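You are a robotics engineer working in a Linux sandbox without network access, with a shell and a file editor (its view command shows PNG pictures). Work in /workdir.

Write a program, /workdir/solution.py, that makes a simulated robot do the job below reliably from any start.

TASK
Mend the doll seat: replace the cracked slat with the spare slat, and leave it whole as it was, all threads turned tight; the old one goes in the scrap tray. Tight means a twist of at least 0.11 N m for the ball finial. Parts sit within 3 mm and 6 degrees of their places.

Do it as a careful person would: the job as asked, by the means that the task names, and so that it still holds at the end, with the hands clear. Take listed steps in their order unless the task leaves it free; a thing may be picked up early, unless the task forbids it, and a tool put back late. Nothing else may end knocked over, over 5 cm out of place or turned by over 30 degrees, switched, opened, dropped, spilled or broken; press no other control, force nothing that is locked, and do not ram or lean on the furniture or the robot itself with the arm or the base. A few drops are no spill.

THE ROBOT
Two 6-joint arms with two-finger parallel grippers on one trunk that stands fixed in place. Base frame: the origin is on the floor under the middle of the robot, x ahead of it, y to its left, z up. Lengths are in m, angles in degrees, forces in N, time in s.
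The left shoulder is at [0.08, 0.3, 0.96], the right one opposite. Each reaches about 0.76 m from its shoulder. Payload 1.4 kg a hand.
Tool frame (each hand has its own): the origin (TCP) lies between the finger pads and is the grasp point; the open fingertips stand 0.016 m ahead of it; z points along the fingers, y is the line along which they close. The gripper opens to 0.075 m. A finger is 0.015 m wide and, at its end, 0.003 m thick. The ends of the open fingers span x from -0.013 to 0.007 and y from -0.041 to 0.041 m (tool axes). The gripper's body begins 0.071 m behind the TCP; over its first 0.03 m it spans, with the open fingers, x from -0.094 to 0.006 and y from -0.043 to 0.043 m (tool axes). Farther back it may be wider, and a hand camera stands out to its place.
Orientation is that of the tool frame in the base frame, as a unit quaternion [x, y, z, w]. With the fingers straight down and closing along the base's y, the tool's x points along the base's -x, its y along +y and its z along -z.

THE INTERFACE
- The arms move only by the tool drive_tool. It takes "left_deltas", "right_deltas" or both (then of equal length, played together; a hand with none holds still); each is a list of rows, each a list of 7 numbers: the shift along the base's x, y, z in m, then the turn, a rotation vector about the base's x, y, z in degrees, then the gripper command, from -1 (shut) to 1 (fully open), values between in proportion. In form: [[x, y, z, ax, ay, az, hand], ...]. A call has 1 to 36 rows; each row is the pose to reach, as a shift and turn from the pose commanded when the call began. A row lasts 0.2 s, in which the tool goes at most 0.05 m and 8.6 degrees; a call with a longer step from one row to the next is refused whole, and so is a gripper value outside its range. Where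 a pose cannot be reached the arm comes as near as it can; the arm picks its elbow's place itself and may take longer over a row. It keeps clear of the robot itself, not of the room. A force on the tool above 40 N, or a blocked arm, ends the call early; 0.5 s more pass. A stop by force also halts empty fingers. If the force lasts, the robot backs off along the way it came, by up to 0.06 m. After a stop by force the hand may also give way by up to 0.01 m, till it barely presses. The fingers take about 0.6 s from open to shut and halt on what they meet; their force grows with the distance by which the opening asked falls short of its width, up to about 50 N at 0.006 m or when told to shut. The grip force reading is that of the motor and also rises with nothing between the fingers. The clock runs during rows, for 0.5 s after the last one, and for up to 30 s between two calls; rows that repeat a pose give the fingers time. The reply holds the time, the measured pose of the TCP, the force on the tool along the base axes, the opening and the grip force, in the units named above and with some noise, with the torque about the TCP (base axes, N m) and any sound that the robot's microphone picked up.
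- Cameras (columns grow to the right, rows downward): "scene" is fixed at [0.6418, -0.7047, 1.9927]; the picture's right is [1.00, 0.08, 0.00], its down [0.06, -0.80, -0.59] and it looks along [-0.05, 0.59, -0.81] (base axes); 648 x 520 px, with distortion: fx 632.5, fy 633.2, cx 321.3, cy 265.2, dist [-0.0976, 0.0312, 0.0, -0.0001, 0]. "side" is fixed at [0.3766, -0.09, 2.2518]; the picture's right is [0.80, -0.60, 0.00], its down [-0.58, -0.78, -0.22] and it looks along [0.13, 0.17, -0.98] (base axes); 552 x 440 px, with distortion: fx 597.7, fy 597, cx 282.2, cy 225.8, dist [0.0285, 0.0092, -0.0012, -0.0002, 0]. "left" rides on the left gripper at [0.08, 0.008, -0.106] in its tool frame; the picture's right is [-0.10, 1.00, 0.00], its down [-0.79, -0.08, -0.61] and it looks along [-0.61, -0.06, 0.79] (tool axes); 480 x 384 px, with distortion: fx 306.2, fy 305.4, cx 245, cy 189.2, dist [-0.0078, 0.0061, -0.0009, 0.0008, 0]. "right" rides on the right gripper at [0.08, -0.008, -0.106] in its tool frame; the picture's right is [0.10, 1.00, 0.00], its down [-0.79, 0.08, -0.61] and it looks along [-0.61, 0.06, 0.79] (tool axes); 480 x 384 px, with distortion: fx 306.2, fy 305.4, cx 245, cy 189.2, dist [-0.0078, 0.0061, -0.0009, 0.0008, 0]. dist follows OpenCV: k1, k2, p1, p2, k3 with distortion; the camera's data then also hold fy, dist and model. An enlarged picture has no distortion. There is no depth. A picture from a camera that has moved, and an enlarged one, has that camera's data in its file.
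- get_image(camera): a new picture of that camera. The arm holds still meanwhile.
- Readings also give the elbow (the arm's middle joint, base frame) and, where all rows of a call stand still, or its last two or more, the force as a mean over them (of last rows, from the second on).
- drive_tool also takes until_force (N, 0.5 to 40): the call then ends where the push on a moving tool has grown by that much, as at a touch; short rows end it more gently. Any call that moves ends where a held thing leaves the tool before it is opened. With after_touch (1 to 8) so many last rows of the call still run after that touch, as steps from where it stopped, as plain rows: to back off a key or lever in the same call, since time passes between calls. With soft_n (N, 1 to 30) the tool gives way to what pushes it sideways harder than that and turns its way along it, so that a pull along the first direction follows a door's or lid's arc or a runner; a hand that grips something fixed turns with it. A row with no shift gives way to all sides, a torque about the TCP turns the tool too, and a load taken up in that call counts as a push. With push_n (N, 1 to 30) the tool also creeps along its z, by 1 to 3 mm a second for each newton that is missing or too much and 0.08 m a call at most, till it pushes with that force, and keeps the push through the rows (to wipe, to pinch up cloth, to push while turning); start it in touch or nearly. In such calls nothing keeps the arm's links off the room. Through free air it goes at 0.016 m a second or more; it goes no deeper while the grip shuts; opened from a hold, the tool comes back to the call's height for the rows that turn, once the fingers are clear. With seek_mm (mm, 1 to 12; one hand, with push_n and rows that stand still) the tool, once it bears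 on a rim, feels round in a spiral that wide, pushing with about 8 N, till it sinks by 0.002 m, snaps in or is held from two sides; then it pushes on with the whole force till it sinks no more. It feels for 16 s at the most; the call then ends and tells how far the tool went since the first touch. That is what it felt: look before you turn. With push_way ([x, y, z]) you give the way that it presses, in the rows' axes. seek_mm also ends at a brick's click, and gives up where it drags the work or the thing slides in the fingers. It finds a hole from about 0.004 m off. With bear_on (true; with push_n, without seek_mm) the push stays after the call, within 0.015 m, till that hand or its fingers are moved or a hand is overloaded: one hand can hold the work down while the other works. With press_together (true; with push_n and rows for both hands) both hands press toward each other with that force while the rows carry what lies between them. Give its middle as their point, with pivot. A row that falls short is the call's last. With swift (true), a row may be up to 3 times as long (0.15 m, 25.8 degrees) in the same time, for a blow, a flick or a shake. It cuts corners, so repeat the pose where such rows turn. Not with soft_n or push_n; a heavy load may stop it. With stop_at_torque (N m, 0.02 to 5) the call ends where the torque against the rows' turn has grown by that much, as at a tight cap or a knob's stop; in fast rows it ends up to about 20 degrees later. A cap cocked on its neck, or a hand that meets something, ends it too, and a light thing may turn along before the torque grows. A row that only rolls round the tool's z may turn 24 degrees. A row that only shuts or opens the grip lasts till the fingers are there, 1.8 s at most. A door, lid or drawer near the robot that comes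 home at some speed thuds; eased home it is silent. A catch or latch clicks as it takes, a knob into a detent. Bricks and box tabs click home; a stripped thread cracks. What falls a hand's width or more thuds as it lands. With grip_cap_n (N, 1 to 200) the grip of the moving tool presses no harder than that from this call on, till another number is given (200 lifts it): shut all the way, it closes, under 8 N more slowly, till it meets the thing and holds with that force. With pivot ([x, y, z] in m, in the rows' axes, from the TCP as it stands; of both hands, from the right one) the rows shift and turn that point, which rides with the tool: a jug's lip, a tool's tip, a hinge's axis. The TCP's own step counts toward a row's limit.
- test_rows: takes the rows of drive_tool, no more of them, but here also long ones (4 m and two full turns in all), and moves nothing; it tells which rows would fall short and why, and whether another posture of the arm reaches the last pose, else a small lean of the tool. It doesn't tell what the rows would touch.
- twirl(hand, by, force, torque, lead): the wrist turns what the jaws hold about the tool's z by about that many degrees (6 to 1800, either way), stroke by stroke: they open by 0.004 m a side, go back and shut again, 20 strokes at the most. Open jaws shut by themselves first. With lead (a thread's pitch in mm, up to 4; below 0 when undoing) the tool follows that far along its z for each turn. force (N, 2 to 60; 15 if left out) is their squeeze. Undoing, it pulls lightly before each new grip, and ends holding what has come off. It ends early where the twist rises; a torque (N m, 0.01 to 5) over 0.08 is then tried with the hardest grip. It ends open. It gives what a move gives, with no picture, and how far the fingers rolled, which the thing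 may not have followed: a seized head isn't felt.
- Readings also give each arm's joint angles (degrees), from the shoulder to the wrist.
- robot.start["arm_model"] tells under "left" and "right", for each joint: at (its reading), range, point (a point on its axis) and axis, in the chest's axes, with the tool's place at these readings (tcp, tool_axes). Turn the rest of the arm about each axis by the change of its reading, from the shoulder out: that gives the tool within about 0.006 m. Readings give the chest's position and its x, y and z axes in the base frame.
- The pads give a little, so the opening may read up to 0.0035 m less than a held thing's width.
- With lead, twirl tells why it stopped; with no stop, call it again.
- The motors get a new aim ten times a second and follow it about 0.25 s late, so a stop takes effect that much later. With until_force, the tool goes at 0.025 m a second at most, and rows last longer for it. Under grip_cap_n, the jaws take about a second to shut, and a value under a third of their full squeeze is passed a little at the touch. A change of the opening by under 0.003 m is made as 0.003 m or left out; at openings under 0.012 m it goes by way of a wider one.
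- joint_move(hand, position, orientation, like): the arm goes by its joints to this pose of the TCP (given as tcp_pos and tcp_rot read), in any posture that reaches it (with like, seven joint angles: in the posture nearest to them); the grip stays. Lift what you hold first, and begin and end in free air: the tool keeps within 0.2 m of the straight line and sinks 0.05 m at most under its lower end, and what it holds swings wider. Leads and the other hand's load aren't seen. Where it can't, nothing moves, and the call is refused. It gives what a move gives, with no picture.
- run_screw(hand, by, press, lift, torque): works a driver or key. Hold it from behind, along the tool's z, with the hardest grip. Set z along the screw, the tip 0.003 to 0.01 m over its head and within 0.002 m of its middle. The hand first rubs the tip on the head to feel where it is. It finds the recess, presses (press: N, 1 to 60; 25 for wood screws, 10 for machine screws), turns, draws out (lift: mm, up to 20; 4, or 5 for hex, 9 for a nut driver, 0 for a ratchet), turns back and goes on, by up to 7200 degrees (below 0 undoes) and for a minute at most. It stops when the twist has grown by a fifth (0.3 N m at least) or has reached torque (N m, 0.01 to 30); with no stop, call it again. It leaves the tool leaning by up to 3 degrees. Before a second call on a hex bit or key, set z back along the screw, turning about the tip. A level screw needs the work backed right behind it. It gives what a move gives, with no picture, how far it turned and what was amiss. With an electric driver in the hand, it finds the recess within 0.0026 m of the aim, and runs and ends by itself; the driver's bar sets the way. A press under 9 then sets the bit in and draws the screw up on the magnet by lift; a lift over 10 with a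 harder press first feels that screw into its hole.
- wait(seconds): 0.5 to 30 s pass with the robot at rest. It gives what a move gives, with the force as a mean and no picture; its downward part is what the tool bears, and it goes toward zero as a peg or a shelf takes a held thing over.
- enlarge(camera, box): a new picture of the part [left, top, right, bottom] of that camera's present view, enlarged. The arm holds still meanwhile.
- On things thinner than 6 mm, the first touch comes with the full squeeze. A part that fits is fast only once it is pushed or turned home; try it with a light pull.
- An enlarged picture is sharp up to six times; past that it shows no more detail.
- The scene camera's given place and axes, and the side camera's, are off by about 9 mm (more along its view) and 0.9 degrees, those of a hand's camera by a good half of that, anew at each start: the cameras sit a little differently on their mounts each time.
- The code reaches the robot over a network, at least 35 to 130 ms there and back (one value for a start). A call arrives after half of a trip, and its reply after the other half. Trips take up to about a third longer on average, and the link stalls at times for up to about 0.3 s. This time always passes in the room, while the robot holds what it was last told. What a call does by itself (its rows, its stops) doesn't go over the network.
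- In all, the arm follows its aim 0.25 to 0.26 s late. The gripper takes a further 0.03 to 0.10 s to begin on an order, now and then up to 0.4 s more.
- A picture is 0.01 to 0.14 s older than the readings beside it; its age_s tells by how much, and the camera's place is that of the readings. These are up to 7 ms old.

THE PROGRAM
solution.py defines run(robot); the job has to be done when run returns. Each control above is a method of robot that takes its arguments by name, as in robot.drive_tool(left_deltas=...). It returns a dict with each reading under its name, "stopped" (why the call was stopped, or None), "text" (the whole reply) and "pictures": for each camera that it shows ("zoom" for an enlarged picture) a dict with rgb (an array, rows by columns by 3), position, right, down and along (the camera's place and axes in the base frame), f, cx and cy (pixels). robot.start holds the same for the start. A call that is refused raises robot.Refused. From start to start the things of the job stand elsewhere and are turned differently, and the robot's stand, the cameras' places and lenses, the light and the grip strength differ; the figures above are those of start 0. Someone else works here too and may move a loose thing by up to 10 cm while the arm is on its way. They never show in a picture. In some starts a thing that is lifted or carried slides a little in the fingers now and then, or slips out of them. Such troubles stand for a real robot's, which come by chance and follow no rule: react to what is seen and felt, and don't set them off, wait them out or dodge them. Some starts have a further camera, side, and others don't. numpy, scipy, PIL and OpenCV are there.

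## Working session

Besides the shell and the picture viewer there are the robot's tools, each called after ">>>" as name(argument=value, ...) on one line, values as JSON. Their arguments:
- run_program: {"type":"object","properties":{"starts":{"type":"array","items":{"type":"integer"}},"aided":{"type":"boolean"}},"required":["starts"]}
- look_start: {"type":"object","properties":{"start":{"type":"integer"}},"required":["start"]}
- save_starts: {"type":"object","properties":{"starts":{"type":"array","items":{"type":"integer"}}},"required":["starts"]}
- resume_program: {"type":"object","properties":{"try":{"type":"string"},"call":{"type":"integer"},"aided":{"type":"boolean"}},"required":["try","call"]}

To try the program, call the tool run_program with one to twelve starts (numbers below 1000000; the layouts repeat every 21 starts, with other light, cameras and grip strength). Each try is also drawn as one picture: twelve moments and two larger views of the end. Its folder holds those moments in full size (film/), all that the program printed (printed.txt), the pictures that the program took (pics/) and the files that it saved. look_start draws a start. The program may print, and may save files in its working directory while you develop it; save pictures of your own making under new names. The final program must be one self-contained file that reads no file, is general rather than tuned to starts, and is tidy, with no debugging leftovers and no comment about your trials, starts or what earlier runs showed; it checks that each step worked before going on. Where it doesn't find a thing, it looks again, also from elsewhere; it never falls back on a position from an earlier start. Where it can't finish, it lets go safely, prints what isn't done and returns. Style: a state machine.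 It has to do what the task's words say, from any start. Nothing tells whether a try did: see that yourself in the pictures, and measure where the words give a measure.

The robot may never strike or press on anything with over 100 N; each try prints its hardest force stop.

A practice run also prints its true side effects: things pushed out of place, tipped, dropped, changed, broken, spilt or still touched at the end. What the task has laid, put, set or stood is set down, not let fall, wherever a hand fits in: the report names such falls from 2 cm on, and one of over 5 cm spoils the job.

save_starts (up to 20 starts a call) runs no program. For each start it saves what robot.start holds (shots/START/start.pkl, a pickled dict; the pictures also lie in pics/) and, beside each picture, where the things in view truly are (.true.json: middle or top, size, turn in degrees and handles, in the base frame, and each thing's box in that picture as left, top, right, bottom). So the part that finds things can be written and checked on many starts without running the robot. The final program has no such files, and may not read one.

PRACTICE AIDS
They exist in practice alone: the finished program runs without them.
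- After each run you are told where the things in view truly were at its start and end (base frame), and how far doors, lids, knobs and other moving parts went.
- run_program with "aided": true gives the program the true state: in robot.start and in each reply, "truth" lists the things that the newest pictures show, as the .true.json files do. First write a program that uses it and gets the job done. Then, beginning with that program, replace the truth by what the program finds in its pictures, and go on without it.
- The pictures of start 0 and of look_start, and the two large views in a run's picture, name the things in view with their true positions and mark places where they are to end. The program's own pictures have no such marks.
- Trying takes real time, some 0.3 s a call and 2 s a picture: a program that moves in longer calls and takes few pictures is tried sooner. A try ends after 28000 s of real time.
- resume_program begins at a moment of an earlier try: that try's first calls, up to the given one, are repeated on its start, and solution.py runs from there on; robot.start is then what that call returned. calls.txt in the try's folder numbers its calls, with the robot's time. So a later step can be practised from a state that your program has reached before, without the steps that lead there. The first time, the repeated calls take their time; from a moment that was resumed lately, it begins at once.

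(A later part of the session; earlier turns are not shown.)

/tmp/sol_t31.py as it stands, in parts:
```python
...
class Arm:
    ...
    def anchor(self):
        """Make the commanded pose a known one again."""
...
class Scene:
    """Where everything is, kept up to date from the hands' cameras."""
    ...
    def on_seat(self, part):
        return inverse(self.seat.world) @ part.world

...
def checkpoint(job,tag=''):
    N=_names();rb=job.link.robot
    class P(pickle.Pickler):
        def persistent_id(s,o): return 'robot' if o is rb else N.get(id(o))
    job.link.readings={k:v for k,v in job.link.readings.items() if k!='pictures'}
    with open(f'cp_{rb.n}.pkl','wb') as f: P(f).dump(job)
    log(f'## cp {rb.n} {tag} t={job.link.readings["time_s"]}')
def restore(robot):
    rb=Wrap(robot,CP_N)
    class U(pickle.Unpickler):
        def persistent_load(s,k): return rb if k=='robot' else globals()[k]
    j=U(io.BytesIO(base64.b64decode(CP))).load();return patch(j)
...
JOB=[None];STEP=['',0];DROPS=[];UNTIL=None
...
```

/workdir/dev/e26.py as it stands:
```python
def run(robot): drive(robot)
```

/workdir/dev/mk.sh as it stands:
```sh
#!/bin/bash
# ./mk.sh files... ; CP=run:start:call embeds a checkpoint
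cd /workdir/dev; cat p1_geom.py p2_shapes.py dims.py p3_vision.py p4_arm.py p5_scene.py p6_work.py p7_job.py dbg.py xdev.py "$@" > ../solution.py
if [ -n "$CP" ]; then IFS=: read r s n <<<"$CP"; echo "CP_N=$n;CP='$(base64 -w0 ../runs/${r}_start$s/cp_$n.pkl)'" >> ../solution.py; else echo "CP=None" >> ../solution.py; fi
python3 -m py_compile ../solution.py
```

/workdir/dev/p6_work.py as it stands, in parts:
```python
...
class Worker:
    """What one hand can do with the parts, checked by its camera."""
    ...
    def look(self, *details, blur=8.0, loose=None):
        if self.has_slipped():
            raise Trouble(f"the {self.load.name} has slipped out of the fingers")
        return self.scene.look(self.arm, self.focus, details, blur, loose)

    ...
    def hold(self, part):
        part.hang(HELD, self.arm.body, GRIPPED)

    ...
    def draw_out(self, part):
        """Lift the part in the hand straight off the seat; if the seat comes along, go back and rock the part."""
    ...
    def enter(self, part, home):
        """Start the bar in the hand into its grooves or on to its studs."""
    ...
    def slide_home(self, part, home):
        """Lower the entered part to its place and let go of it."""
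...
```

>>> resume_program(try="054_start0", call=456, aided=true)

```text
start 0: the program ran to its end; ended at 987 s after 92 calls; force stops 0; side effects: none; picture: runs/058_start0/film.png
truly, at the start (base frame, m): doll seat frame middle [0.509, 0.222, 0.815], turned 30.0 degrees; spare slat middle [0.203, 0.344, 0.746], turned -63.0 degrees; back slat middle [0.479, 0.273, 0.835], turned 30.0 degrees; back slat middle [0.479, 0.273, 0.869], turned 30.0 degrees; top rail middle [0.479, 0.273, 0.903], turned 30.0 degrees; ball finial middle [0.417, 0.237, 0.916], turned 30.0 degrees; ball finial middle [0.542, 0.309, 0.916], turned 30.0 degrees; cracked slat middle [0.479, 0.273, 0.801], turned 30.0 degrees; scrap top [0.683, -0.094, 0.724], turned -41.0 degrees; slat stand middle [0.23, 0.358, 0.73], turned -63.0 degrees; scrap tray middle [0.683, -0.094, 0.737], turned -41.0 degrees
truly, at the end (base frame, m): doll seat frame middle [0.522, 0.239, 0.815], turned 33.0 degrees; spare slat middle [0.203, 0.344, 0.746], turned -63.0 degrees; back slat middle [0.394, 0.397, 0.737], turned -64.0 degrees; back slat middle [0.429, 0.413, 0.737], turned -64.0 degrees; top rail middle [0.468, 0.431, 0.736], turned -64.0 degrees; ball finial middle [0.273, 0.487, 0.744], turned 163.0 degrees; ball finial middle [0.534, 0.469, 0.735], turned 66.0 degrees; cracked slat middle [0.684, -0.096, 0.728], turned 103.0 degrees; scrap top [0.683, -0.095, 0.724], turned -41.0 degrees; slat stand middle [0.23, 0.358, 0.73], turned -63.0 degrees
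```

```bash
cd /workdir/runs/058_start0; grep -v "sink" log.txt | cut -c1-200 | sed 's/\[ *[-0-9. ]*\] seat/seat/' | head -50; echo; sed -n '/## cp 456/,/## cp [5-9]/p' ../054_start0/log.txt | cut -c1-200 | sed 's/\[ *[-0-9. ]*\] seat/seat/' | head -30
```

```text
## cp 456 remove cracked slat t=840.4
      look#460 seat [493. 292.] 34 seat:126/130 cracke:18/18 topsla:59/62 toprai:80/80 leftfi:12/12
      look#462 seat [493. 292.] 34 seat:152/166 middle:53/56 topsla:62/65 toprai:81/82 leftfi:15/17
852 align [-2.33 -1.78 -5.9   0.05  0.13 -0.4 ]
      look#464 seat [493. 291.] 34 seat:150/188 stand:20/20 middle:51/51 topsla:47/50 toprai:66/73 leftfi:17/17
855 align [-1.18 -0.57 -1.78 -0.04 -0.23 -0.11]
      look#471 seat [493. 291.] 34 seat:155/194 stand:20/20 middle:50/50 topsla:46/50 toprai:54/68 leftfi:18/20
861 align [-0.41  0.02 -0.11  0.15 -0.67  0.06]
      look#473 seat [493. 291.] 34 seat:164/212 stand:20/20 middle:50/51 topsla:42/44 toprai:63/72 leftfi:18/18
      look#475 seat [493. 292.] 33 seat:155/159 middle:47/53 topsla:57/64 toprai:81/83 leftfi:16/19
866 out 32.1 [-0.6   0.17 31.94 -0.03 -0.08  0.12]
      truth ('doll se', 522, 239, 815, 33.0, 0) ('cracked', 490, 288, 833, 33.0, 2)
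      look#477 seat [493. 292.] 33 seat:145/148 middle:51/53 topsla:58/64 toprai:85/88 leftfi:12/15
869 out 33.0 [-0.35  0.27 64.95 -0.06 -0.6  -0.05]
      truth ('doll se', 522, 239, 815, 33.0, 0) ('cracked', 490, 289, 865, 33.0, 2)
      look#479 seat [493. 291.] 33 seat:116/123 cracke:20/21 middle:30/30 topsla:64/69 toprai:89/91 leftfi:13/15
872 out 34.6 [-0.61  1.01 98.84 -0.02  1.99 -0.02]
      truth ('doll se', 522, 239, 815, 33.0, 0) ('cracked', 489, 289, 899, 33.0, 2)
      look#481 seat [493. 291.] 33 seat:99/110 cracke:34/34 topsla:66/71 toprai:86/87 leftfi:13/13
875 out 36.9 [ -0.02   0.55 135.63   0.45  -0.31   0.11]
      truth ('doll se', 522, 239, 815, 33.0, 0) ('cracked', 490, 288, 935, 33.0, 1)
## cp 481 hand_over cracked slat t=875.2
      look#486 seat [493. 291.] 33 tray:25/25 cracke:168/173
      look#490 seat [493. 291.] 33 cracke:41/41
      look#492 seat [493. 291.] 33 cracke:57/57
      look#494 seat [493. 291.] 33 cracke:44/47
895 align [ 4.87  1.64 -1.16 -1.05  1.35 -3.34]
      look#496 seat [493. 291.] 33 cracke:56/63
897 align [ 0.47 -0.86 11.85  3.97  0.23 -0.29]
      look#498 seat [493. 291.] 33 cracke:70/71
898 align [-0.4  -1.95 -5.41 -1.56 -1.06  0.19]
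      look#500 seat [493. 291.] 33 cracke:44/51
900 align [ 2.8  -0.87  2.81  1.93  0.48 -0.64]
      look#507 seat [493. 291.] 33 cracke:75/75
908 align [-5.54 -4.13 -6.99 -2.23  0.3   3.94]
      look#509 seat [493. 291.] 33 cracke:75/77
909 align [-0.46 -1.55 -3.6  -0.66  0.32 -0.1 ]
      look#516 seat [493. 291.] 33 cracke:60/62
916 align [ 5.57  5.75  4.35  2.19  0.43 -4.57]
      look#518 seat [493. 291.] 33 cracke:53/61
918 align [ 2.46 -5.2   2.66 -2.04 -0.34  1.26]
      look#520 seat [493. 291.] 33 cracke:75/75
919 align [-5.73 -3.24 -8.54 -1.11  0.75  2.57]
      look#522 seat [493. 291.] 33 cracke:45/45
921 align [ 0.05 -0.25 -0.83  0.14 -0.4  -1.16]
      look#524 seat [493. 291.] 33 cracke:32/33
      look#531 seat [493. 291.] 33 cracke:211/235
## cp 531 scrap cracked slat t=932.8
933 tray place [  0.     0.     0.     0.     0.   -30.29] 0.02
      look#534 seat [496. 289.] 33 seat:41/52 stand:34/34 tray:43/47 cracke:63/67 middle:15/17 topsla:3/5 toprai:3/4 rightf:2/2 spares:3/3

## cp 456 remove cracked slat t=840.4
      look#460 seat [493. 292.] 34 seat:130/135 cracke:17/17 topsla:55/61 toprai:78/81 leftfi:11/12
      look#462 seat [493. 292.] 34 seat:159/166 middle:54/55 topsla:60/61 toprai:82/83 leftfi:15/17
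853 align [-2.51 -0.44 -6.54  0.21  0.15 -0.38]
      look#464 seat [493. 291.] 34 seat:143/182 stand:19/19 middle:52/52 topsla:45/56 toprai:71/74 leftfi:17/19
855 align [-2.38 -1.2  -2.35  0.   -0.05  0.03]
      look#471 seat [493. 291.] 34 seat:152/196 stand:21/21 middle:48/49 topsla:48/48 toprai:67/72 leftfi:16/18
862 align [-0.66 -0.35 -0.31  0.23 -0.63  0.17]
      look#473 seat [493. 291.] 34 seat:168/213 stand:21/21 middle:49/51 topsla:41/46 toprai:67/72 leftfi:17/19
      look#475 seat [488. 297.] 33 seat:113/177 stand:24/24 middle:54/62 topsla:58/66 toprai:53/81 leftfi:10/17
866 out 19.3 [-1.29  0.2  24.04 -1.61  1.54  0.45]
      truth ('doll se', 515, 240, 820, 33.0, 4) ('cracked', 483, 289, 827, 33.0, 4)
      look#477 seat [482. 294.] 35 seat:60/156 stand:13/13 middle:61/74 topsla:73/78 toprai:90/94 leftfi:13/16
TROUBLE 871.9 remove Missing('the seat is not to be seen') ['remove', 'draw_out', 'look', 'look']
## cp 477 recover  t=871.9
## cp 482 search seat t=881.5
   REPLY 504 heard thud
## cp 535 shots t=968.3
```

```bash
cd /workdir/dev; sed -n 470,478p ../runs/054_start0/calls.txt | cut -c1-150; cat > e34.py <<'E'
def run(robot):
    j=restore(robot);rb=j.link.robot;rb.n=472;JOB[0]=j
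    j.link.readings=robot.start;w=j.left;a=w.arm;a.grip=-1.0;a.anchor()
    w.focus=j.scene.seat;w.look(blur=12.0);w.hold(j.cracked)
    try: w.draw_out(j.cracked)
    except Trouble as e: print(e)
E
CP=054:0:456 ./mk.sh e34.py
```

```text
470 861.6 s drive_tool
471 861.7 s get_image
472 863.5 s drive_tool
473 863.5 s get_image
474 866.5 s drive_tool
475 866.6 s get_image
476 871.9 s drive_tool
477 872.0 s get_image
478 875.6 s drive_tool
```

>>> resume_program(try="054_start0", call=472, aided=true)

```text
start 0: the program ran to its end; ended at 876 s after 10 calls; force stops 0; side effects: dc cracked is still touched; picture: runs/059_start0/film.png
truly, at the start (base frame, m): doll seat frame middle [0.509, 0.222, 0.815], turned 30.0 degrees; spare slat middle [0.203, 0.344, 0.746], turned -63.0 degrees; back slat middle [0.479, 0.273, 0.835], turned 30.0 degrees; back slat middle [0.479, 0.273, 0.869], turned 30.0 degrees; top rail middle [0.479, 0.273, 0.903], turned 30.0 degrees; ball finial middle [0.417, 0.237, 0.916], turned 30.0 degrees; ball finial middle [0.542, 0.309, 0.916], turned 30.0 degrees; cracked slat middle [0.479, 0.273, 0.801], turned 30.0 degrees; scrap top [0.683, -0.094, 0.724], turned -41.0 degrees; slat stand middle [0.23, 0.358, 0.73], turned -63.0 degrees; scrap tray middle [0.683, -0.094, 0.737], turned -41.0 degrees
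truly, at the end (base frame, m): doll seat frame middle [0.522, 0.24, 0.815], turned 33.0 degrees; spare slat middle [0.203, 0.344, 0.746], turned -63.0 degrees; back slat middle [0.394, 0.397, 0.737], turned -64.0 degrees; back slat middle [0.429, 0.413, 0.737], turned -64.0 degrees; top rail middle [0.468, 0.431, 0.736], turned -64.0 degrees; ball finial middle [0.273, 0.487, 0.744], turned 163.0 degrees; ball finial middle [0.534, 0.469, 0.735], turned 66.0 degrees; cracked slat middle [0.489, 0.289, 0.935], turned 33.0 degrees; scrap top [0.683, -0.094, 0.724], turned -41.0 degrees; slat stand middle [0.23, 0.358, 0.73], turned -63.0 degrees; doll seat leaflet middle [0.828, 0.071, 0.853], turned -41.0 degrees
```

```bash
cd /workdir/dev; cat > e34.py <<'E'
def run(robot):
    j=restore(robot);rb=j.link.robot;rb.n=472;JOB[0]=j
    j.link.readings=robot.start;w=j.left;a=w.arm;a.grip=-1.0;a.anchor()
    w.focus=j.scene.seat;w.look(blur=12.0);w.hold(j.cracked);checkpoint(j)
E
CP=054:0:456 ./mk.sh e34.py
```

```text
(no output)
```

>>> resume_program(try="054_start0", call=472, aided=true)

```text
start 0: the program ran to its end; ended at 864 s after 2 calls; force stops 0; side effects: dc cracked is still touched; picture: runs/060_start0/film.png
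truly, at the start (base frame, m): doll seat frame middle [0.509, 0.222, 0.815], turned 30.0 degrees; spare slat middle [0.203, 0.344, 0.746], turned -63.0 degrees; back slat middle [0.479, 0.273, 0.835], turned 30.0 degrees; back slat middle [0.479, 0.273, 0.869], turned 30.0 degrees; top rail middle [0.479, 0.273, 0.903], turned 30.0 degrees; ball finial middle [0.417, 0.237, 0.916], turned 30.0 degrees; ball finial middle [0.542, 0.309, 0.916], turned 30.0 degrees; cracked slat middle [0.479, 0.273, 0.801], turned 30.0 degrees; scrap top [0.683, -0.094, 0.724], turned -41.0 degrees; slat stand middle [0.23, 0.358, 0.73], turned -63.0 degrees; scrap tray middle [0.683, -0.094, 0.737], turned -41.0 degrees
truly, at the end (base frame, m): doll seat frame middle [0.522, 0.24, 0.815], turned 33.0 degrees; spare slat middle [0.203, 0.344, 0.746], turned -63.0 degrees; back slat middle [0.394, 0.397, 0.737], turned -64.0 degrees; back slat middle [0.429, 0.413, 0.737], turned -64.0 degrees; top rail middle [0.468, 0.431, 0.736], turned -64.0 degrees; ball finial middle [0.273, 0.487, 0.744], turned 163.0 degrees; ball finial middle [0.534, 0.469, 0.735], turned 66.0 degrees; cracked slat middle [0.49, 0.289, 0.801], turned 34.0 degrees; scrap top [0.683, -0.094, 0.724], turned -41.0 degrees; slat stand middle [0.23, 0.358, 0.73], turned -63.0 degrees; doll seat leaflet middle [0.828, 0.071, 0.853], turned -41.0 degrees; scrap tray middle [0.683, -0.094, 0.737], turned -41.0 degrees
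```

```bash
cd /workdir/dev; ls ../runs/060_start0/*.pkl; cat > e35.py <<'E'
def run(robot):
    j=restore(robot);JOB[0]=j;w=j.left;a=w.arm;orig=Worker.glide
    def first(*x):
        Worker.glide=orig;j.link.readings=robot.start;a.anchor()
    Worker.glide=first
    try: w.draw_out(j.cracked)
    except Trouble as e: print(e)
E
CP=060:0:474 ./mk.sh e35.py
```

```text
../runs/060_start0/cp_474.pkl
```

>>> resume_program(try="054_start0", call=474, aided=true)

```text
start 0: the program ran to its end; ended at 877 s after 8 calls; force stops 0; side effects: dc cracked is still touched; picture: runs/061_start0/film.png
truly, at the start (base frame, m): doll seat frame middle [0.509, 0.222, 0.815], turned 30.0 degrees; spare slat middle [0.203, 0.344, 0.746], turned -63.0 degrees; back slat middle [0.479, 0.273, 0.835], turned 30.0 degrees; back slat middle [0.479, 0.273, 0.869], turned 30.0 degrees; top rail middle [0.479, 0.273, 0.903], turned 30.0 degrees; ball finial middle [0.417, 0.237, 0.916], turned 30.0 degrees; ball finial middle [0.542, 0.309, 0.916], turned 30.0 degrees; cracked slat middle [0.479, 0.273, 0.801], turned 30.0 degrees; scrap top [0.683, -0.094, 0.724], turned -41.0 degrees; slat stand middle [0.23, 0.358, 0.73], turned -63.0 degrees; scrap tray middle [0.683, -0.094, 0.737], turned -41.0 degrees
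truly, at the end (base frame, m): doll seat frame middle [0.522, 0.24, 0.815], turned 33.0 degrees; spare slat middle [0.203, 0.344, 0.746], turned -63.0 degrees; back slat middle [0.394, 0.397, 0.737], turned -64.0 degrees; back slat middle [0.429, 0.413, 0.737], turned -64.0 degrees; top rail middle [0.468, 0.431, 0.736], turned -64.0 degrees; ball finial middle [0.273, 0.487, 0.744], turned 163.0 degrees; ball finial middle [0.534, 0.469, 0.735], turned 66.0 degrees; cracked slat middle [0.489, 0.29, 0.935], turned 33.0 degrees; scrap top [0.683, -0.094, 0.724], turned -41.0 degrees; slat stand middle [0.23, 0.358, 0.73], turned -63.0 degrees; doll seat leaflet middle [0.828, 0.071, 0.853], turned -41.0 degrees
```

```bash
cd /workdir/runs/061_start0; cut -c1-200 log.txt | sed 's/\[ *[-0-9. ]*\] seat/seat/' | head -50
```

```text
      look#476 seat [493. 292.] 34 seat:142/145 middle:50/56 topsla:60/64 toprai:80/84 leftfi:17/17
867 out 37.4 [-1.09  0.67 37.47  0.04 -0.91  0.04]
      truth ('doll se', 522, 240, 815, 33.0, 0) ('cracked', 489, 289, 839, 33.0, 1)
      look#478 seat [492. 292.] 33 seat:146/149 middle:52/62 topsla:62/66 toprai:89/91 leftfi:10/15
871 out 30.6 [-1.48  0.64 67.85 -0.14  1.5   0.03]
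      truth ('doll se', 522, 240, 815, 33.0, 0) ('cracked', 489, 289, 870, 33.0, 2)
      look#480 seat [493. 292.] 33 seat:127/134 cracke:25/25 middle:30/30 topsla:62/74 toprai:84/89 leftfi:15/16
874 out 34.0 [ -0.1    0.62 101.91   0.11   0.63   0.19]
      truth ('doll se', 522, 240, 815, 33.0, 0) ('cracked', 489, 290, 903, 33.0, 1)
      look#482 seat [493. 292.] 34 seat:98/109 cracke:32/34 topsla:63/70 toprai:79/82 leftfi:12/14
876 out 32.4 [  0.17   1.52 134.24   0.5   -0.08   0.14]
      truth ('doll se', 522, 240, 815, 33.0, 0) ('cracked', 489, 290, 935, 33.0, 0)
```

```bash
cd /workdir/dev; cat > e35.py <<'E'
def run(robot):
    j=restore(robot);JOB[0]=j;w=j.left;a=w.arm;orig=Scene.apart;j.link.readings=robot.start;a.anchor()
    def first(s,part,fit):
        Scene.apart=orig;return part.home
    Scene.apart=first
    try:
        w.draw_out(j.cracked)
        p=j.cracked;home=max(p.homes, key=lambda frame: frame[:3, 0] @ j.scene.on_seat(p)[:3, 0])
        w.enter(p,home)
        og=Worker.glide
        def stall(*x): Worker.glide=og
        Worker.glide=stall
        w.slide_home(p,home)
    except Trouble as e: print(e)
E
CP=060:0:474 ./mk.sh e35.py
```

```text
(no output)
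```

>>> resume_program(try="054_start0", call=472, aided=true)

```text
start 0: the program ran to its end; ended at 980 s after 76 calls; force stops 0; side effects: none; picture: runs/062_start0/film.png
truly, at the start (base frame, m): doll seat frame middle [0.509, 0.222, 0.815], turned 30.0 degrees; spare slat middle [0.203, 0.344, 0.746], turned -63.0 degrees; back slat middle [0.479, 0.273, 0.835], turned 30.0 degrees; back slat middle [0.479, 0.273, 0.869], turned 30.0 degrees; top rail middle [0.479, 0.273, 0.903], turned 30.0 degrees; ball finial middle [0.417, 0.237, 0.916], turned 30.0 degrees; ball finial middle [0.542, 0.309, 0.916], turned 30.0 degrees; cracked slat middle [0.479, 0.273, 0.801], turned 30.0 degrees; scrap top [0.683, -0.094, 0.724], turned -41.0 degrees; slat stand middle [0.23, 0.358, 0.73], turned -63.0 degrees; scrap tray middle [0.683, -0.094, 0.737], turned -41.0 degrees
truly, at the end (base frame, m): doll seat frame middle [0.521, 0.239, 0.815], turned 33.0 degrees; spare slat middle [0.203, 0.344, 0.746], turned -63.0 degrees; back slat middle [0.394, 0.397, 0.737], turned -64.0 degrees; back slat middle [0.429, 0.413, 0.737], turned -64.0 degrees; top rail middle [0.468, 0.431, 0.736], turned -64.0 degrees; ball finial middle [0.273, 0.487, 0.744], turned 163.0 degrees; ball finial middle [0.534, 0.469, 0.735], turned 66.0 degrees; cracked slat middle [0.489, 0.289, 0.801], turned 33.0 degrees; scrap top [0.683, -0.094, 0.724], turned -41.0 degrees; slat stand middle [0.23, 0.358, 0.73], turned -63.0 degrees; doll seat leaflet middle [0.828, 0.071, 0.853], turned -41.0 degrees; scrap tray middle [0.683, -0.094, 0.737], turned -41.0 degrees
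```

```bash
cd /workdir/runs/062_start0; cut -c1-200 log.txt | grep -v "look#\|align\|sink" | head -50
```

```text
867 out 0.0 [-0.99  0.67 31.03  0.02  0.31  0.15]
      truth ('doll se', 522, 240, 815, 33.0, 0) ('cracked', 489, 289, 833, 33.0, 1)
878 out 24.6 [-0.5  -0.12 25.14 -0.21 -0.05 -0.23]
      truth ('doll se', 522, 240, 815, 33.0, 0) ('cracked', 490, 289, 827, 33.0, 0)
884 out 23.8 [-0.77 -0.02 48.99  0.06  0.08 -0.47]
      truth ('doll se', 522, 240, 815, 33.0, 0) ('cracked', 490, 289, 851, 33.0, 0)
891 out 25.5 [-1.23 -0.06 74.67  0.23 -0.07 -0.17]
      truth ('doll se', 522, 241, 815, 33.0, 0) ('cracked', 489, 289, 876, 33.0, 0)
897 out 24.9 [-0.15  0.2  99.86 -0.13  0.55 -0.33]
      truth ('doll se', 522, 240, 815, 33.0, 0) ('cracked', 490, 290, 901, 33.0, 0)
904 out 24.4 [  1.03   0.99 124.35   0.35  -0.57  -0.21]
      truth ('doll se', 522, 240, 815, 33.0, 0) ('cracked', 490, 290, 925, 33.0, 0)
908 out 10.8 [ -0.26  -0.92 135.24  -0.03   0.04   0.08]
      truth ('doll se', 522, 240, 815, 33.0, 0) ('cracked', 490, 289, 936, 33.0, 1)
934 half [-0.79 -0.28 -0.49 -0.99  2.12  0.07] [ 2.02 -2.99]
      truth ('doll se', 522, 240, 815, 33.0, 0) ('cracked', 488, 288, 904, 33.0, 4)
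939 sunk (0, 0) [  2.4    0.81 -10.46   1.11   2.94   0.21] [ -7.28 -13.64]
      truth ('doll se', 522, 240, 815, 33.0, 0) ('cracked', 490, 291, 895, 33.0, 4)
939 home [ 2.22  0.7  92.2   1.21  3.01  0.11]
      truth ('doll se', 522, 240, 815, 33.0, 0) ('cracked', 491, 291, 895, 33.0, 4)
953 home [ 1.25  0.32 68.44  0.43 -0.19  0.49]
      truth ('doll se', 522, 240, 815, 33.0, 0) ('cracked', 489, 289, 870, 33.0, 1)
961 home [ 1.3   0.18 37.81 -0.21 -0.08  0.4 ]
      truth ('doll se', 522, 239, 815, 33.0, 0) ('cracked', 489, 289, 840, 33.0, 1)
968 home [ 1.5   0.35  8.39  0.06 -0.32  0.47]
      truth ('doll se', 522, 239, 815, 33.0, 0) ('cracked', 489, 289, 811, 33.0, 1)
971 home [ 1.54  0.29  2.09 -0.15  0.17  0.34]
      truth ('doll se', 522, 239, 815, 33.0, 0) ('cracked', 489, 289, 804, 33.0, 1)
976 home [ 1.69  0.33 -0.15 -0.02  0.29  0.22]
      truth ('doll se', 521, 239, 815, 33.0, 0) ('cracked', 489, 289, 802, 33.0, 1)
```

```bash
cd /workdir/dev; ./mk.sh e26.py; mkdir -p bak12; cp p*.py dims.py xdev.py bak12/
```

```text
(no output)
```

>>> run_program(starts=[3,12,20,11,36,37,38,39,40,41,42,43], aided=true)

```text
start 3: the program ran to its end; ended at 2294 s after 1436 calls; force stops 0; side effects: none; picture: runs/063_start3/film.png
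truly, at the start (base frame, m): doll seat frame middle [0.446, 0.089, 0.815], turned -19.0 degrees; spare slat middle [0.291, 0.289, 0.746], turned -40.0 degrees; back slat middle [0.465, 0.145, 0.835], turned -19.0 degrees; back slat middle [0.465, 0.145, 0.869], turned -19.0 degrees; top rail middle [0.465, 0.145, 0.903], turned -19.0 degrees; ball finial middle [0.396, 0.168, 0.916], turned -19.0 degrees; ball finial middle [0.533, 0.122, 0.916], turned -19.0 degrees; cracked slat middle [0.465, 0.145, 0.801], turned -19.0 degrees; scrap top [0.737, -0.176, 0.724], turned -66.0 degrees; slat stand middle [0.311, 0.312, 0.73], turned -40.0 degrees; scrap tray middle [0.737, -0.176, 0.737], turned -66.0 degrees
truly, at the end (base frame, m): doll seat frame middle [0.443, 0.095, 0.815], turned -19.0 degrees; spare slat middle [0.462, 0.151, 0.801], turned -19.0 degrees; back slat middle [0.461, 0.151, 0.835], turned -19.0 degrees; back slat middle [0.462, 0.151, 0.869], turned -19.0 degrees; top rail middle [0.462, 0.151, 0.903], turned -19.0 degrees; ball finial middle [0.394, 0.174, 0.916], turned 35.0 degrees; ball finial middle [0.53, 0.127, 0.916], turned 33.0 degrees; cracked slat middle [0.764, -0.17, 0.728], turned 95.0 degrees; scrap top [0.736, -0.176, 0.724], turned -65.0 degrees; slat stand middle [0.311, 0.313, 0.73], turned -40.0 degrees
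Done: the seat is mended.

start 12: the program ran to its end; ended at 2352 s after 1537 calls; force stops 0; side effects: none; picture: runs/063_start12/film.png
truly, at the start (base frame, m): doll seat frame middle [0.456, 0.121, 0.815], turned -70.0 degrees; spare slat middle [0.311, 0.411, 0.746], turned -58.0 degrees; back slat middle [0.512, 0.141, 0.835], turned -70.0 degrees; back slat middle [0.512, 0.141, 0.869], turned -70.0 degrees; top rail middle [0.512, 0.141, 0.903], turned -70.0 degrees; ball finial middle [0.487, 0.209, 0.916], turned -70.0 degrees; ball finial middle [0.537, 0.073, 0.916], turned -70.0 degrees; cracked slat middle [0.512, 0.141, 0.801], turned -70.0 degrees; scrap top [0.715, 0.013, 0.724], turned -45.0 degrees; slat stand middle [0.336, 0.427, 0.73], turned -58.0 degrees
truly, at the end (base frame, m): doll seat frame middle [0.442, 0.122, 0.815], turned -72.0 degrees; spare slat middle [0.498, 0.14, 0.801], turned 108.0 degrees; back slat middle [0.498, 0.14, 0.835], turned -72.0 degrees; back slat middle [0.498, 0.14, 0.869], turned -72.0 degrees; top rail middle [0.497, 0.141, 0.903], turned -72.0 degrees; ball finial middle [0.475, 0.209, 0.916], turned 25.0 degrees; ball finial middle [0.52, 0.072, 0.916], turned -61.0 degrees; cracked slat middle [0.704, 0.008, 0.728], turned 116.0 degrees; scrap top [0.712, 0.01, 0.724], turned -45.0 degrees; slat stand middle [0.337, 0.427, 0.73], turned -58.0 degrees
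scrap: the cracked slat is not down in the tray
Done: the seat is mended.

start 20: the program ran to its end; ended at 2226 s after 1480 calls; force stops 0; side effects: none; picture: runs/063_start20/film.png
truly, at the start (base frame, m): doll seat frame middle [0.44, 0.114, 0.815], turned -101.0 degrees; spare slat middle [0.315, 0.363, 0.746], turned -49.0 degrees; back slat middle [0.498, 0.102, 0.835], turned -101.0 degrees; back slat middle [0.498, 0.102, 0.869], turned -101.0 degrees; top rail middle [0.498, 0.102, 0.903], turned -101.0 degrees; ball finial middle [0.512, 0.173, 0.916], turned -101.0 degrees; ball finial middle [0.484, 0.032, 0.916], turned -101.0 degrees; cracked slat middle [0.498, 0.102, 0.801], turned -101.0 degrees; scrap top [0.704, -0.069, 0.724], turned -26.0 degrees; slat stand middle [0.337, 0.383, 0.73], turned -49.0 degrees; scrap tray middle [0.704, -0.069, 0.737], turned -26.0 degrees
truly, at the end (base frame, m): doll seat frame middle [0.426, 0.121, 0.815], turned -92.0 degrees; spare slat middle [0.485, 0.119, 0.801], turned -92.0 degrees; back slat middle [0.485, 0.119, 0.835], turned -92.0 degrees; back slat middle [0.485, 0.119, 0.869], turned -92.0 degrees; top rail middle [0.486, 0.12, 0.903], turned -91.0 degrees; ball finial middle [0.488, 0.192, 0.916], turned 14.0 degrees; ball finial middle [0.483, 0.048, 0.916], turned -54.0 degrees; cracked slat middle [0.711, -0.061, 0.728], turned 104.0 degrees; scrap top [0.704, -0.069, 0.724], turned -26.0 degrees; slat stand middle [0.338, 0.383, 0.73], turned -49.0 degrees
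Done: the seat is mended.

start 11: the program ran to its end; ended at 2294 s after 1546 calls; force stops 0; side effects: none; picture: runs/063_start11/film.png
truly, at the start (base frame, m): doll seat frame middle [0.436, 0.141, 0.815], turned -60.0 degrees; spare slat middle [0.209, 0.38, 0.746], turned -54.0 degrees; back slat middle [0.487, 0.171, 0.835], turned -60.0 degrees; back slat middle [0.487, 0.171, 0.869], turned -60.0 degrees; top rail middle [0.487, 0.171, 0.903], turned -60.0 degrees; ball finial middle [0.451, 0.233, 0.916], turned -60.0 degrees; ball finial middle [0.524, 0.109, 0.916], turned -60.0 degrees; cracked slat middle [0.487, 0.171, 0.801], turned -60.0 degrees; scrap top [0.664, -0.035, 0.724], turned -7.0 degrees; slat stand middle [0.233, 0.398, 0.73], turned -54.0 degrees; scrap tray middle [0.664, -0.035, 0.737], turned -7.0 degrees
truly, at the end (base frame, m): doll seat frame middle [0.443, 0.159, 0.815], turned -67.0 degrees; spare slat middle [0.497, 0.181, 0.801], turned -67.0 degrees; back slat middle [0.497, 0.181, 0.835], turned -67.0 degrees; back slat middle [0.497, 0.181, 0.869], turned -67.0 degrees; top rail middle [0.497, 0.181, 0.903], turned -67.0 degrees; ball finial middle [0.469, 0.248, 0.916], turned 43.0 degrees; ball finial middle [0.525, 0.115, 0.916], turned -11.0 degrees; cracked slat middle [0.666, -0.027, 0.728], turned 116.0 degrees; scrap top [0.665, -0.035, 0.724], turned -7.0 degrees; slat stand middle [0.234, 0.398, 0.73], turned -54.0 degrees
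fetch: the left arm was stopped: row 2 (row 2: the arm would meet the robot's body; short by 0.004 m and 1.0 degrees)
Done: the seat is mended.

start 36: the program ran to its end; ended at 2464 s after 1681 calls; force stops 0; side effects: none; picture: runs/063_start36/film.png
truly, at the start (base frame, m): doll seat frame middle [0.485, 0.122, 0.815], turned -7.0 degrees; spare slat middle [0.275, 0.286, 0.746], turned -52.0 degrees; back slat middle [0.493, 0.18, 0.835], turned -7.0 degrees; back slat middle [0.493, 0.18, 0.869], turned -7.0 degrees; top rail middle [0.493, 0.18, 0.903], turned -7.0 degrees; ball finial middle [0.421, 0.189, 0.916], turned -7.0 degrees; ball finial middle [0.564, 0.171, 0.916], turned -7.0 degrees; cracked slat middle [0.493, 0.18, 0.801], turned -7.0 degrees; scrap top [0.76, -0.163, 0.724], turned -45.0 degrees; slat stand middle [0.298, 0.304, 0.73], turned -52.0 degrees; scrap tray middle [0.76, -0.163, 0.737], turned -45.0 degrees
truly, at the end (base frame, m): doll seat frame middle [0.484, 0.123, 0.815], turned -8.0 degrees; spare slat middle [0.492, 0.182, 0.801], turned -8.0 degrees; back slat middle [0.492, 0.182, 0.835], turned -8.0 degrees; back slat middle [0.492, 0.182, 0.869], turned -8.0 degrees; top rail middle [0.492, 0.182, 0.903], turned -8.0 degrees; ball finial middle [0.421, 0.192, 0.916], turned 155.0 degrees; ball finial middle [0.563, 0.172, 0.916], turned 10.0 degrees; cracked slat middle [0.775, -0.172, 0.728], turned 97.0 degrees; scrap top [0.757, -0.163, 0.724], turned -44.0 degrees; slat stand middle [0.298, 0.304, 0.73], turned -52.0 degrees
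tighten: the seat is not to be seen
Done: the seat is mended.

start 37: the program ran to its end; ended at 2216 s after 1350 calls; force stops 0; side effects: none; picture: runs/063_start37/film.png
truly, at the start (base frame, m): doll seat frame middle [0.429, 0.099, 0.815], turned -64.0 degrees; spare slat middle [0.22, 0.299, 0.746], turned -38.0 degrees; back slat middle [0.482, 0.125, 0.835], turned -64.0 degrees; back slat middle [0.482, 0.125, 0.869], turned -64.0 degrees; top rail middle [0.482, 0.125, 0.903], turned -64.0 degrees; ball finial middle [0.45, 0.19, 0.916], turned -64.0 degrees; ball finial middle [0.514, 0.061, 0.916], turned -64.0 degrees; cracked slat middle [0.482, 0.125, 0.801], turned -64.0 degrees; scrap top [0.709, -0.148, 0.724], turned -77.0 degrees; slat stand middle [0.238, 0.322, 0.73], turned -38.0 degrees; scrap tray middle [0.709, -0.148, 0.737], turned -77.0 degrees
truly, at the end (base frame, m): doll seat frame middle [0.429, 0.112, 0.815], turned -63.0 degrees; spare slat middle [0.482, 0.139, 0.801], turned 116.0 degrees; back slat middle [0.482, 0.138, 0.835], turned -63.0 degrees; back slat middle [0.482, 0.138, 0.869], turned -63.0 degrees; top rail middle [0.482, 0.138, 0.903], turned -64.0 degrees; ball finial middle [0.449, 0.203, 0.916], turned 67.0 degrees; ball finial middle [0.514, 0.075, 0.916], turned -19.0 degrees; cracked slat middle [0.712, -0.141, 0.728], turned -76.0 degrees; scrap top [0.708, -0.148, 0.724], turned -77.0 degrees; slat stand middle [0.239, 0.322, 0.73], turned -38.0 degrees
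Done: the seat is mended.

start 38: the program ran to its end; ended at 1954 s after 1267 calls; force stops 0; side effects: none; picture: runs/063_start38/film.png
truly, at the start (base frame, m): doll seat frame middle [0.468, 0.306, 0.815], turned -86.0 degrees; spare slat middle [0.21, 0.453, 0.746], turned -46.0 degrees; back slat middle [0.527, 0.311, 0.835], turned -86.0 degrees; back slat middle [0.527, 0.311, 0.869], turned -86.0 degrees; top rail middle [0.527, 0.311, 0.903], turned -86.0 degrees; ball finial middle [0.521, 0.382, 0.916], turned -86.0 degrees; ball finial middle [0.532, 0.239, 0.916], turned -86.0 degrees; cracked slat middle [0.527, 0.311, 0.801], turned -86.0 degrees; scrap top [0.654, 0.015, 0.724], turned -67.0 degrees; slat stand middle [0.231, 0.474, 0.73], turned -46.0 degrees; scrap tray middle [0.654, 0.015, 0.737], turned -67.0 degrees
truly, at the end (base frame, m): doll seat frame middle [0.443, 0.305, 0.815], turned -67.0 degrees; spare slat middle [0.497, 0.328, 0.801], turned 113.0 degrees; back slat middle [0.497, 0.328, 0.835], turned -67.0 degrees; back slat middle [0.497, 0.328, 0.869], turned -67.0 degrees; top rail middle [0.497, 0.328, 0.903], turned -67.0 degrees; ball finial middle [0.341, 0.457, 0.744], turned -28.0 degrees; ball finial middle [0.247, 0.459, 0.741], turned 45.0 degrees; cracked slat middle [0.661, 0.024, 0.728], turned -47.0 degrees; scrap top [0.651, 0.015, 0.724], turned -68.0 degrees; slat stand middle [0.231, 0.476, 0.73], turned -46.0 degrees
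fetch: the left finial is not between the fingers
fetch: the left finial is out of reach
fetch: the left finial is out of reach
fetch: the left finial is out of reach
fetch: the left finial is out of reach
Not done: the right finial is not in its place; the left finial is not in its place; the right finial is not tight; the left finial is not tight; the seat is not back where it stood

start 39: the program ran to its end; ended at 1038 s after 554 calls; force stops 0; side effects: none; picture: runs/063_start39/film.png
truly, at the start (base frame, m): doll seat frame middle [0.388, 0.084, 0.815], turned 18.0 degrees; spare slat middle [0.2, 0.285, 0.746], turned -48.0 degrees; back slat middle [0.37, 0.14, 0.835], turned 18.0 degrees; back slat middle [0.37, 0.14, 0.869], turned 18.0 degrees; top rail middle [0.37, 0.14, 0.903], turned 18.0 degrees; ball finial middle [0.301, 0.118, 0.916], turned 18.0 degrees; ball finial middle [0.438, 0.162, 0.916], turned 18.0 degrees; cracked slat middle [0.37, 0.14, 0.801], turned 18.0 degrees; scrap top [0.585, -0.113, 0.724], turned -55.0 degrees; slat stand middle [0.222, 0.305, 0.73], turned -48.0 degrees; scrap tray middle [0.585, -0.113, 0.737], turned -55.0 degrees
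truly, at the end (base frame, m): doll seat frame middle [0.391, 0.084, 0.815], turned 18.0 degrees; spare slat middle [0.2, 0.285, 0.746], turned -48.0 degrees; back slat middle [0.369, 0.383, 0.737], turned -48.0 degrees; back slat middle [0.403, 0.408, 0.737], turned -49.0 degrees; top rail middle [0.438, 0.433, 0.736], turned -49.0 degrees; ball finial middle [0.33, 0.278, 0.744], turned 130.0 degrees; ball finial middle [0.208, 0.413, 0.744], turned 11.0 degrees; cracked slat middle [0.32, 0.389, 0.746], turned -50.0 degrees; scrap top [0.585, -0.113, 0.724], turned -55.0 degrees; scrap tray middle [0.585, -0.113, 0.737], turned -55.0 degrees; slat stand middle [0.222, 0.305, 0.73], turned -48.0 degrees
hand_over: the right arm cannot reach [0.5  0.01 1.1 ]
hand_over: the hands find no way to pass the cracked slat
hand_over: the hands find no way to pass the cracked slat
hand_over: the hands find no way to pass the cracked slat
hand_over: the hands find no way to pass the cracked slat
Not done: the cracked slat is not in the scrap tray; the middle slat is not in its place; the top slat is not in its place; the top rail is not in its place; the right finial is not in its place; the left finial is not in its place; the spare slat is not in its place; the right finial is not tight; the left finial is not tight

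start 40: the program ran to its end; ended at 1026 s after 577 calls; force stops 0; side effects: none; picture: runs/063_start40/film.png
truly, at the start (base frame, m): doll seat frame middle [0.513, 0.309, 0.815], turned 12.0 degrees; spare slat middle [0.216, 0.444, 0.746], turned -63.0 degrees; back slat middle [0.501, 0.367, 0.835], turned 12.0 degrees; back slat middle [0.501, 0.367, 0.869], turned 12.0 degrees; top rail middle [0.501, 0.367, 0.903], turned 12.0 degrees; ball finial middle [0.43, 0.352, 0.916], turned 12.0 degrees; ball finial middle [0.571, 0.382, 0.916], turned 12.0 degrees; cracked slat middle [0.501, 0.367, 0.801], turned 12.0 degrees; scrap top [0.61, -0.006, 0.724], turned -46.0 degrees; slat stand middle [0.243, 0.457, 0.73], turned -63.0 degrees; glue bottle middle [0.28, 0.945, 1.106], turned -45.0 degrees; scrap tray middle [0.61, -0.006, 0.737], turned -46.0 degrees
truly, at the end (base frame, m): doll seat frame middle [0.51, 0.313, 0.815], turned 8.0 degrees; spare slat middle [0.216, 0.444, 0.746], turned -63.0 degrees; back slat middle [0.407, 0.497, 0.737], turned -64.0 degrees; back slat middle [0.443, 0.514, 0.737], turned -63.0 degrees; top rail middle [0.483, 0.529, 0.736], turned -64.0 degrees; ball finial middle [0.338, 0.406, 0.744], turned 136.0 degrees; ball finial middle [0.281, 0.379, 0.744], turned 108.0 degrees; cracked slat middle [0.628, -0.012, 0.728], turned 123.0 degrees; scrap top [0.61, -0.007, 0.724], turned -46.0 degrees; slat stand middle [0.243, 0.457, 0.73], turned -63.0 degrees; glue bottle middle [0.28, 0.945, 1.106], turned -45.0 degrees
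hand_over: the left arm cannot reach [0.48 0.21 1.1 ]
recover: the left arm cannot reach [0.48 0.21 1.1 ]
recover: the left arm cannot reach [0.48 0.21 1.1 ]
recover: the left arm cannot reach [0.48 0.21 1.1 ]
recover: the left arm cannot reach [0.48 0.21 1.1 ]
recover: the left arm cannot reach [0.48 0.21 1.1 ]
recover: the left arm cannot reach [0.48 0.21 1.1 ]
recover: the left arm cannot reach [0.48 0.21 1.1 ]
Not done: the middle slat is not in its place; the top slat is not in its place; the top rail is not in its place; the right finial is not in its place; the left finial is not in its place; the spare slat is not in its place; the right finial is not tight; the left finial is not tight

start 41: the program ran to its end; ended at 2495 s after 1634 calls; force stops 0; side effects: none; picture: runs/063_start41/film.png
truly, at the start (base frame, m): doll seat frame middle [0.44, 0.114, 0.815], turned -101.0 degrees; spare slat middle [0.315, 0.363, 0.746], turned -49.0 degrees; back slat middle [0.498, 0.102, 0.835], turned -101.0 degrees; back slat middle [0.498, 0.102, 0.869], turned -101.0 degrees; top rail middle [0.498, 0.102, 0.903], turned -101.0 degrees; ball finial middle [0.512, 0.173, 0.916], turned -101.0 degrees; ball finial middle [0.484, 0.032, 0.916], turned -101.0 degrees; cracked slat middle [0.498, 0.102, 0.801], turned -101.0 degrees; scrap top [0.704, -0.069, 0.724], turned -26.0 degrees; slat stand middle [0.337, 0.383, 0.73], turned -49.0 degrees; wooden letter l middle [0.467, 0.389, 0.526], turned -47.0 degrees; wooden letter o middle [0.518, 0.337, 0.526], turned -44.0 degrees; scrap tray middle [0.704, -0.069, 0.737], turned -26.0 degrees; letter board middle [0.53, 0.453, 0.514], turned -45.0 degrees
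truly, at the end (base frame, m): doll seat frame middle [0.45, 0.119, 0.815], turned -102.0 degrees; spare slat middle [0.507, 0.106, 0.801], turned -102.0 degrees; back slat middle [0.507, 0.106, 0.835], turned -102.0 degrees; back slat middle [0.507, 0.107, 0.869], turned -102.0 degrees; top rail middle [0.507, 0.108, 0.903], turned -102.0 degrees; ball finial middle [0.523, 0.177, 0.916], turned -10.0 degrees; ball finial middle [0.492, 0.036, 0.916], turned -52.0 degrees; cracked slat middle [0.71, -0.065, 0.728], turned 105.0 degrees; scrap top [0.705, -0.069, 0.724], turned -26.0 degrees; slat stand middle [0.338, 0.383, 0.73], turned -48.0 degrees; glue bottle middle [0.351, 0.874, 1.106], turned -45.0 degrees
Done: the seat is mended.

start 42: the program ran to its end; ended at 2613 s after 1754 calls; force stops 0; side effects: none; picture: runs/063_start42/film.png
truly, at the start (base frame, m): doll seat frame middle [0.509, 0.222, 0.815], turned 30.0 degrees; spare slat middle [0.203, 0.344, 0.746], turned -63.0 degrees; back slat middle [0.479, 0.273, 0.835], turned 30.0 degrees; back slat middle [0.479, 0.273, 0.869], turned 30.0 degrees; top rail middle [0.479, 0.273, 0.903], turned 30.0 degrees; ball finial middle [0.417, 0.237, 0.916], turned 30.0 degrees; ball finial middle [0.542, 0.309, 0.916], turned 30.0 degrees; cracked slat middle [0.479, 0.273, 0.801], turned 30.0 degrees; scrap top [0.683, -0.094, 0.724], turned -41.0 degrees; slat stand middle [0.23, 0.358, 0.73], turned -63.0 degrees; scrap tray middle [0.683, -0.094, 0.737], turned -41.0 degrees
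truly, at the end (base frame, m): doll seat frame middle [0.508, 0.22, 0.815], turned 30.0 degrees; spare slat middle [0.479, 0.271, 0.801], turned 30.0 degrees; back slat middle [0.479, 0.272, 0.835], turned 30.0 degrees; back slat middle [0.479, 0.272, 0.869], turned 30.0 degrees; top rail middle [0.478, 0.27, 0.903], turned 30.0 degrees; ball finial middle [0.416, 0.235, 0.916], turned 112.0 degrees; ball finial middle [0.541, 0.308, 0.916], turned 106.0 degrees; cracked slat middle [0.693, -0.089, 0.728], turned 105.0 degrees; scrap top [0.689, -0.092, 0.724], turned -41.0 degrees; slat stand middle [0.231, 0.358, 0.73], turned -63.0 degrees
fetch: the left arm was stopped: stopped in row 7 (left hand): the held thing left the tool; the commanded pose is now the measured one
fit: the left finial does not go on its stud
Done: the seat is mended.

start 43: the program ran to its end; ended at 2553 s after 1710 calls; force stops 0; side effects: none; picture: runs/063_start43/film.png
truly, at the start (base frame, m): doll seat frame middle [0.433, 0.063, 0.815], turned -55.0 degrees; spare slat middle [0.231, 0.272, 0.746], turned -38.0 degrees; back slat middle [0.481, 0.097, 0.835], turned -55.0 degrees; back slat middle [0.481, 0.097, 0.869], turned -55.0 degrees; top rail middle [0.481, 0.097, 0.903], turned -55.0 degrees; ball finial middle [0.44, 0.156, 0.916], turned -55.0 degrees; ball finial middle [0.523, 0.038, 0.916], turned -55.0 degrees; cracked slat middle [0.481, 0.097, 0.801], turned -55.0 degrees; scrap top [0.652, -0.16, 0.724], turned -47.0 degrees; slat stand middle [0.249, 0.296, 0.73], turned -38.0 degrees; scrap tray middle [0.652, -0.16, 0.737], turned -47.0 degrees
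truly, at the end (base frame, m): doll seat frame middle [0.446, 0.066, 0.815], turned -55.0 degrees; spare slat middle [0.494, 0.1, 0.801], turned -54.0 degrees; back slat middle [0.494, 0.1, 0.835], turned -55.0 degrees; back slat middle [0.494, 0.1, 0.869], turned -55.0 degrees; top rail middle [0.494, 0.1, 0.903], turned -55.0 degrees; ball finial middle [0.453, 0.158, 0.916], turned 137.0 degrees; ball finial middle [0.536, 0.041, 0.916], turned -18.0 degrees; cracked slat middle [0.653, -0.169, 0.728], turned 101.0 degrees; scrap top [0.652, -0.16, 0.724], turned -47.0 degrees; slat stand middle [0.25, 0.296, 0.73], turned -38.0 degrees; scrap tray middle [0.652, -0.16, 0.737], turned -47.0 degrees
park: the left arm was stopped: row 11 (row 11: the arm would meet the robot's body; short by 0.005 m and 0.0 degrees)
scrap: the right arm was stopped: row 1 (row 1: the arm can't take that pose from this posture; short by 0.011 m and 2.0 degrees)
Done: the seat is mended.
```

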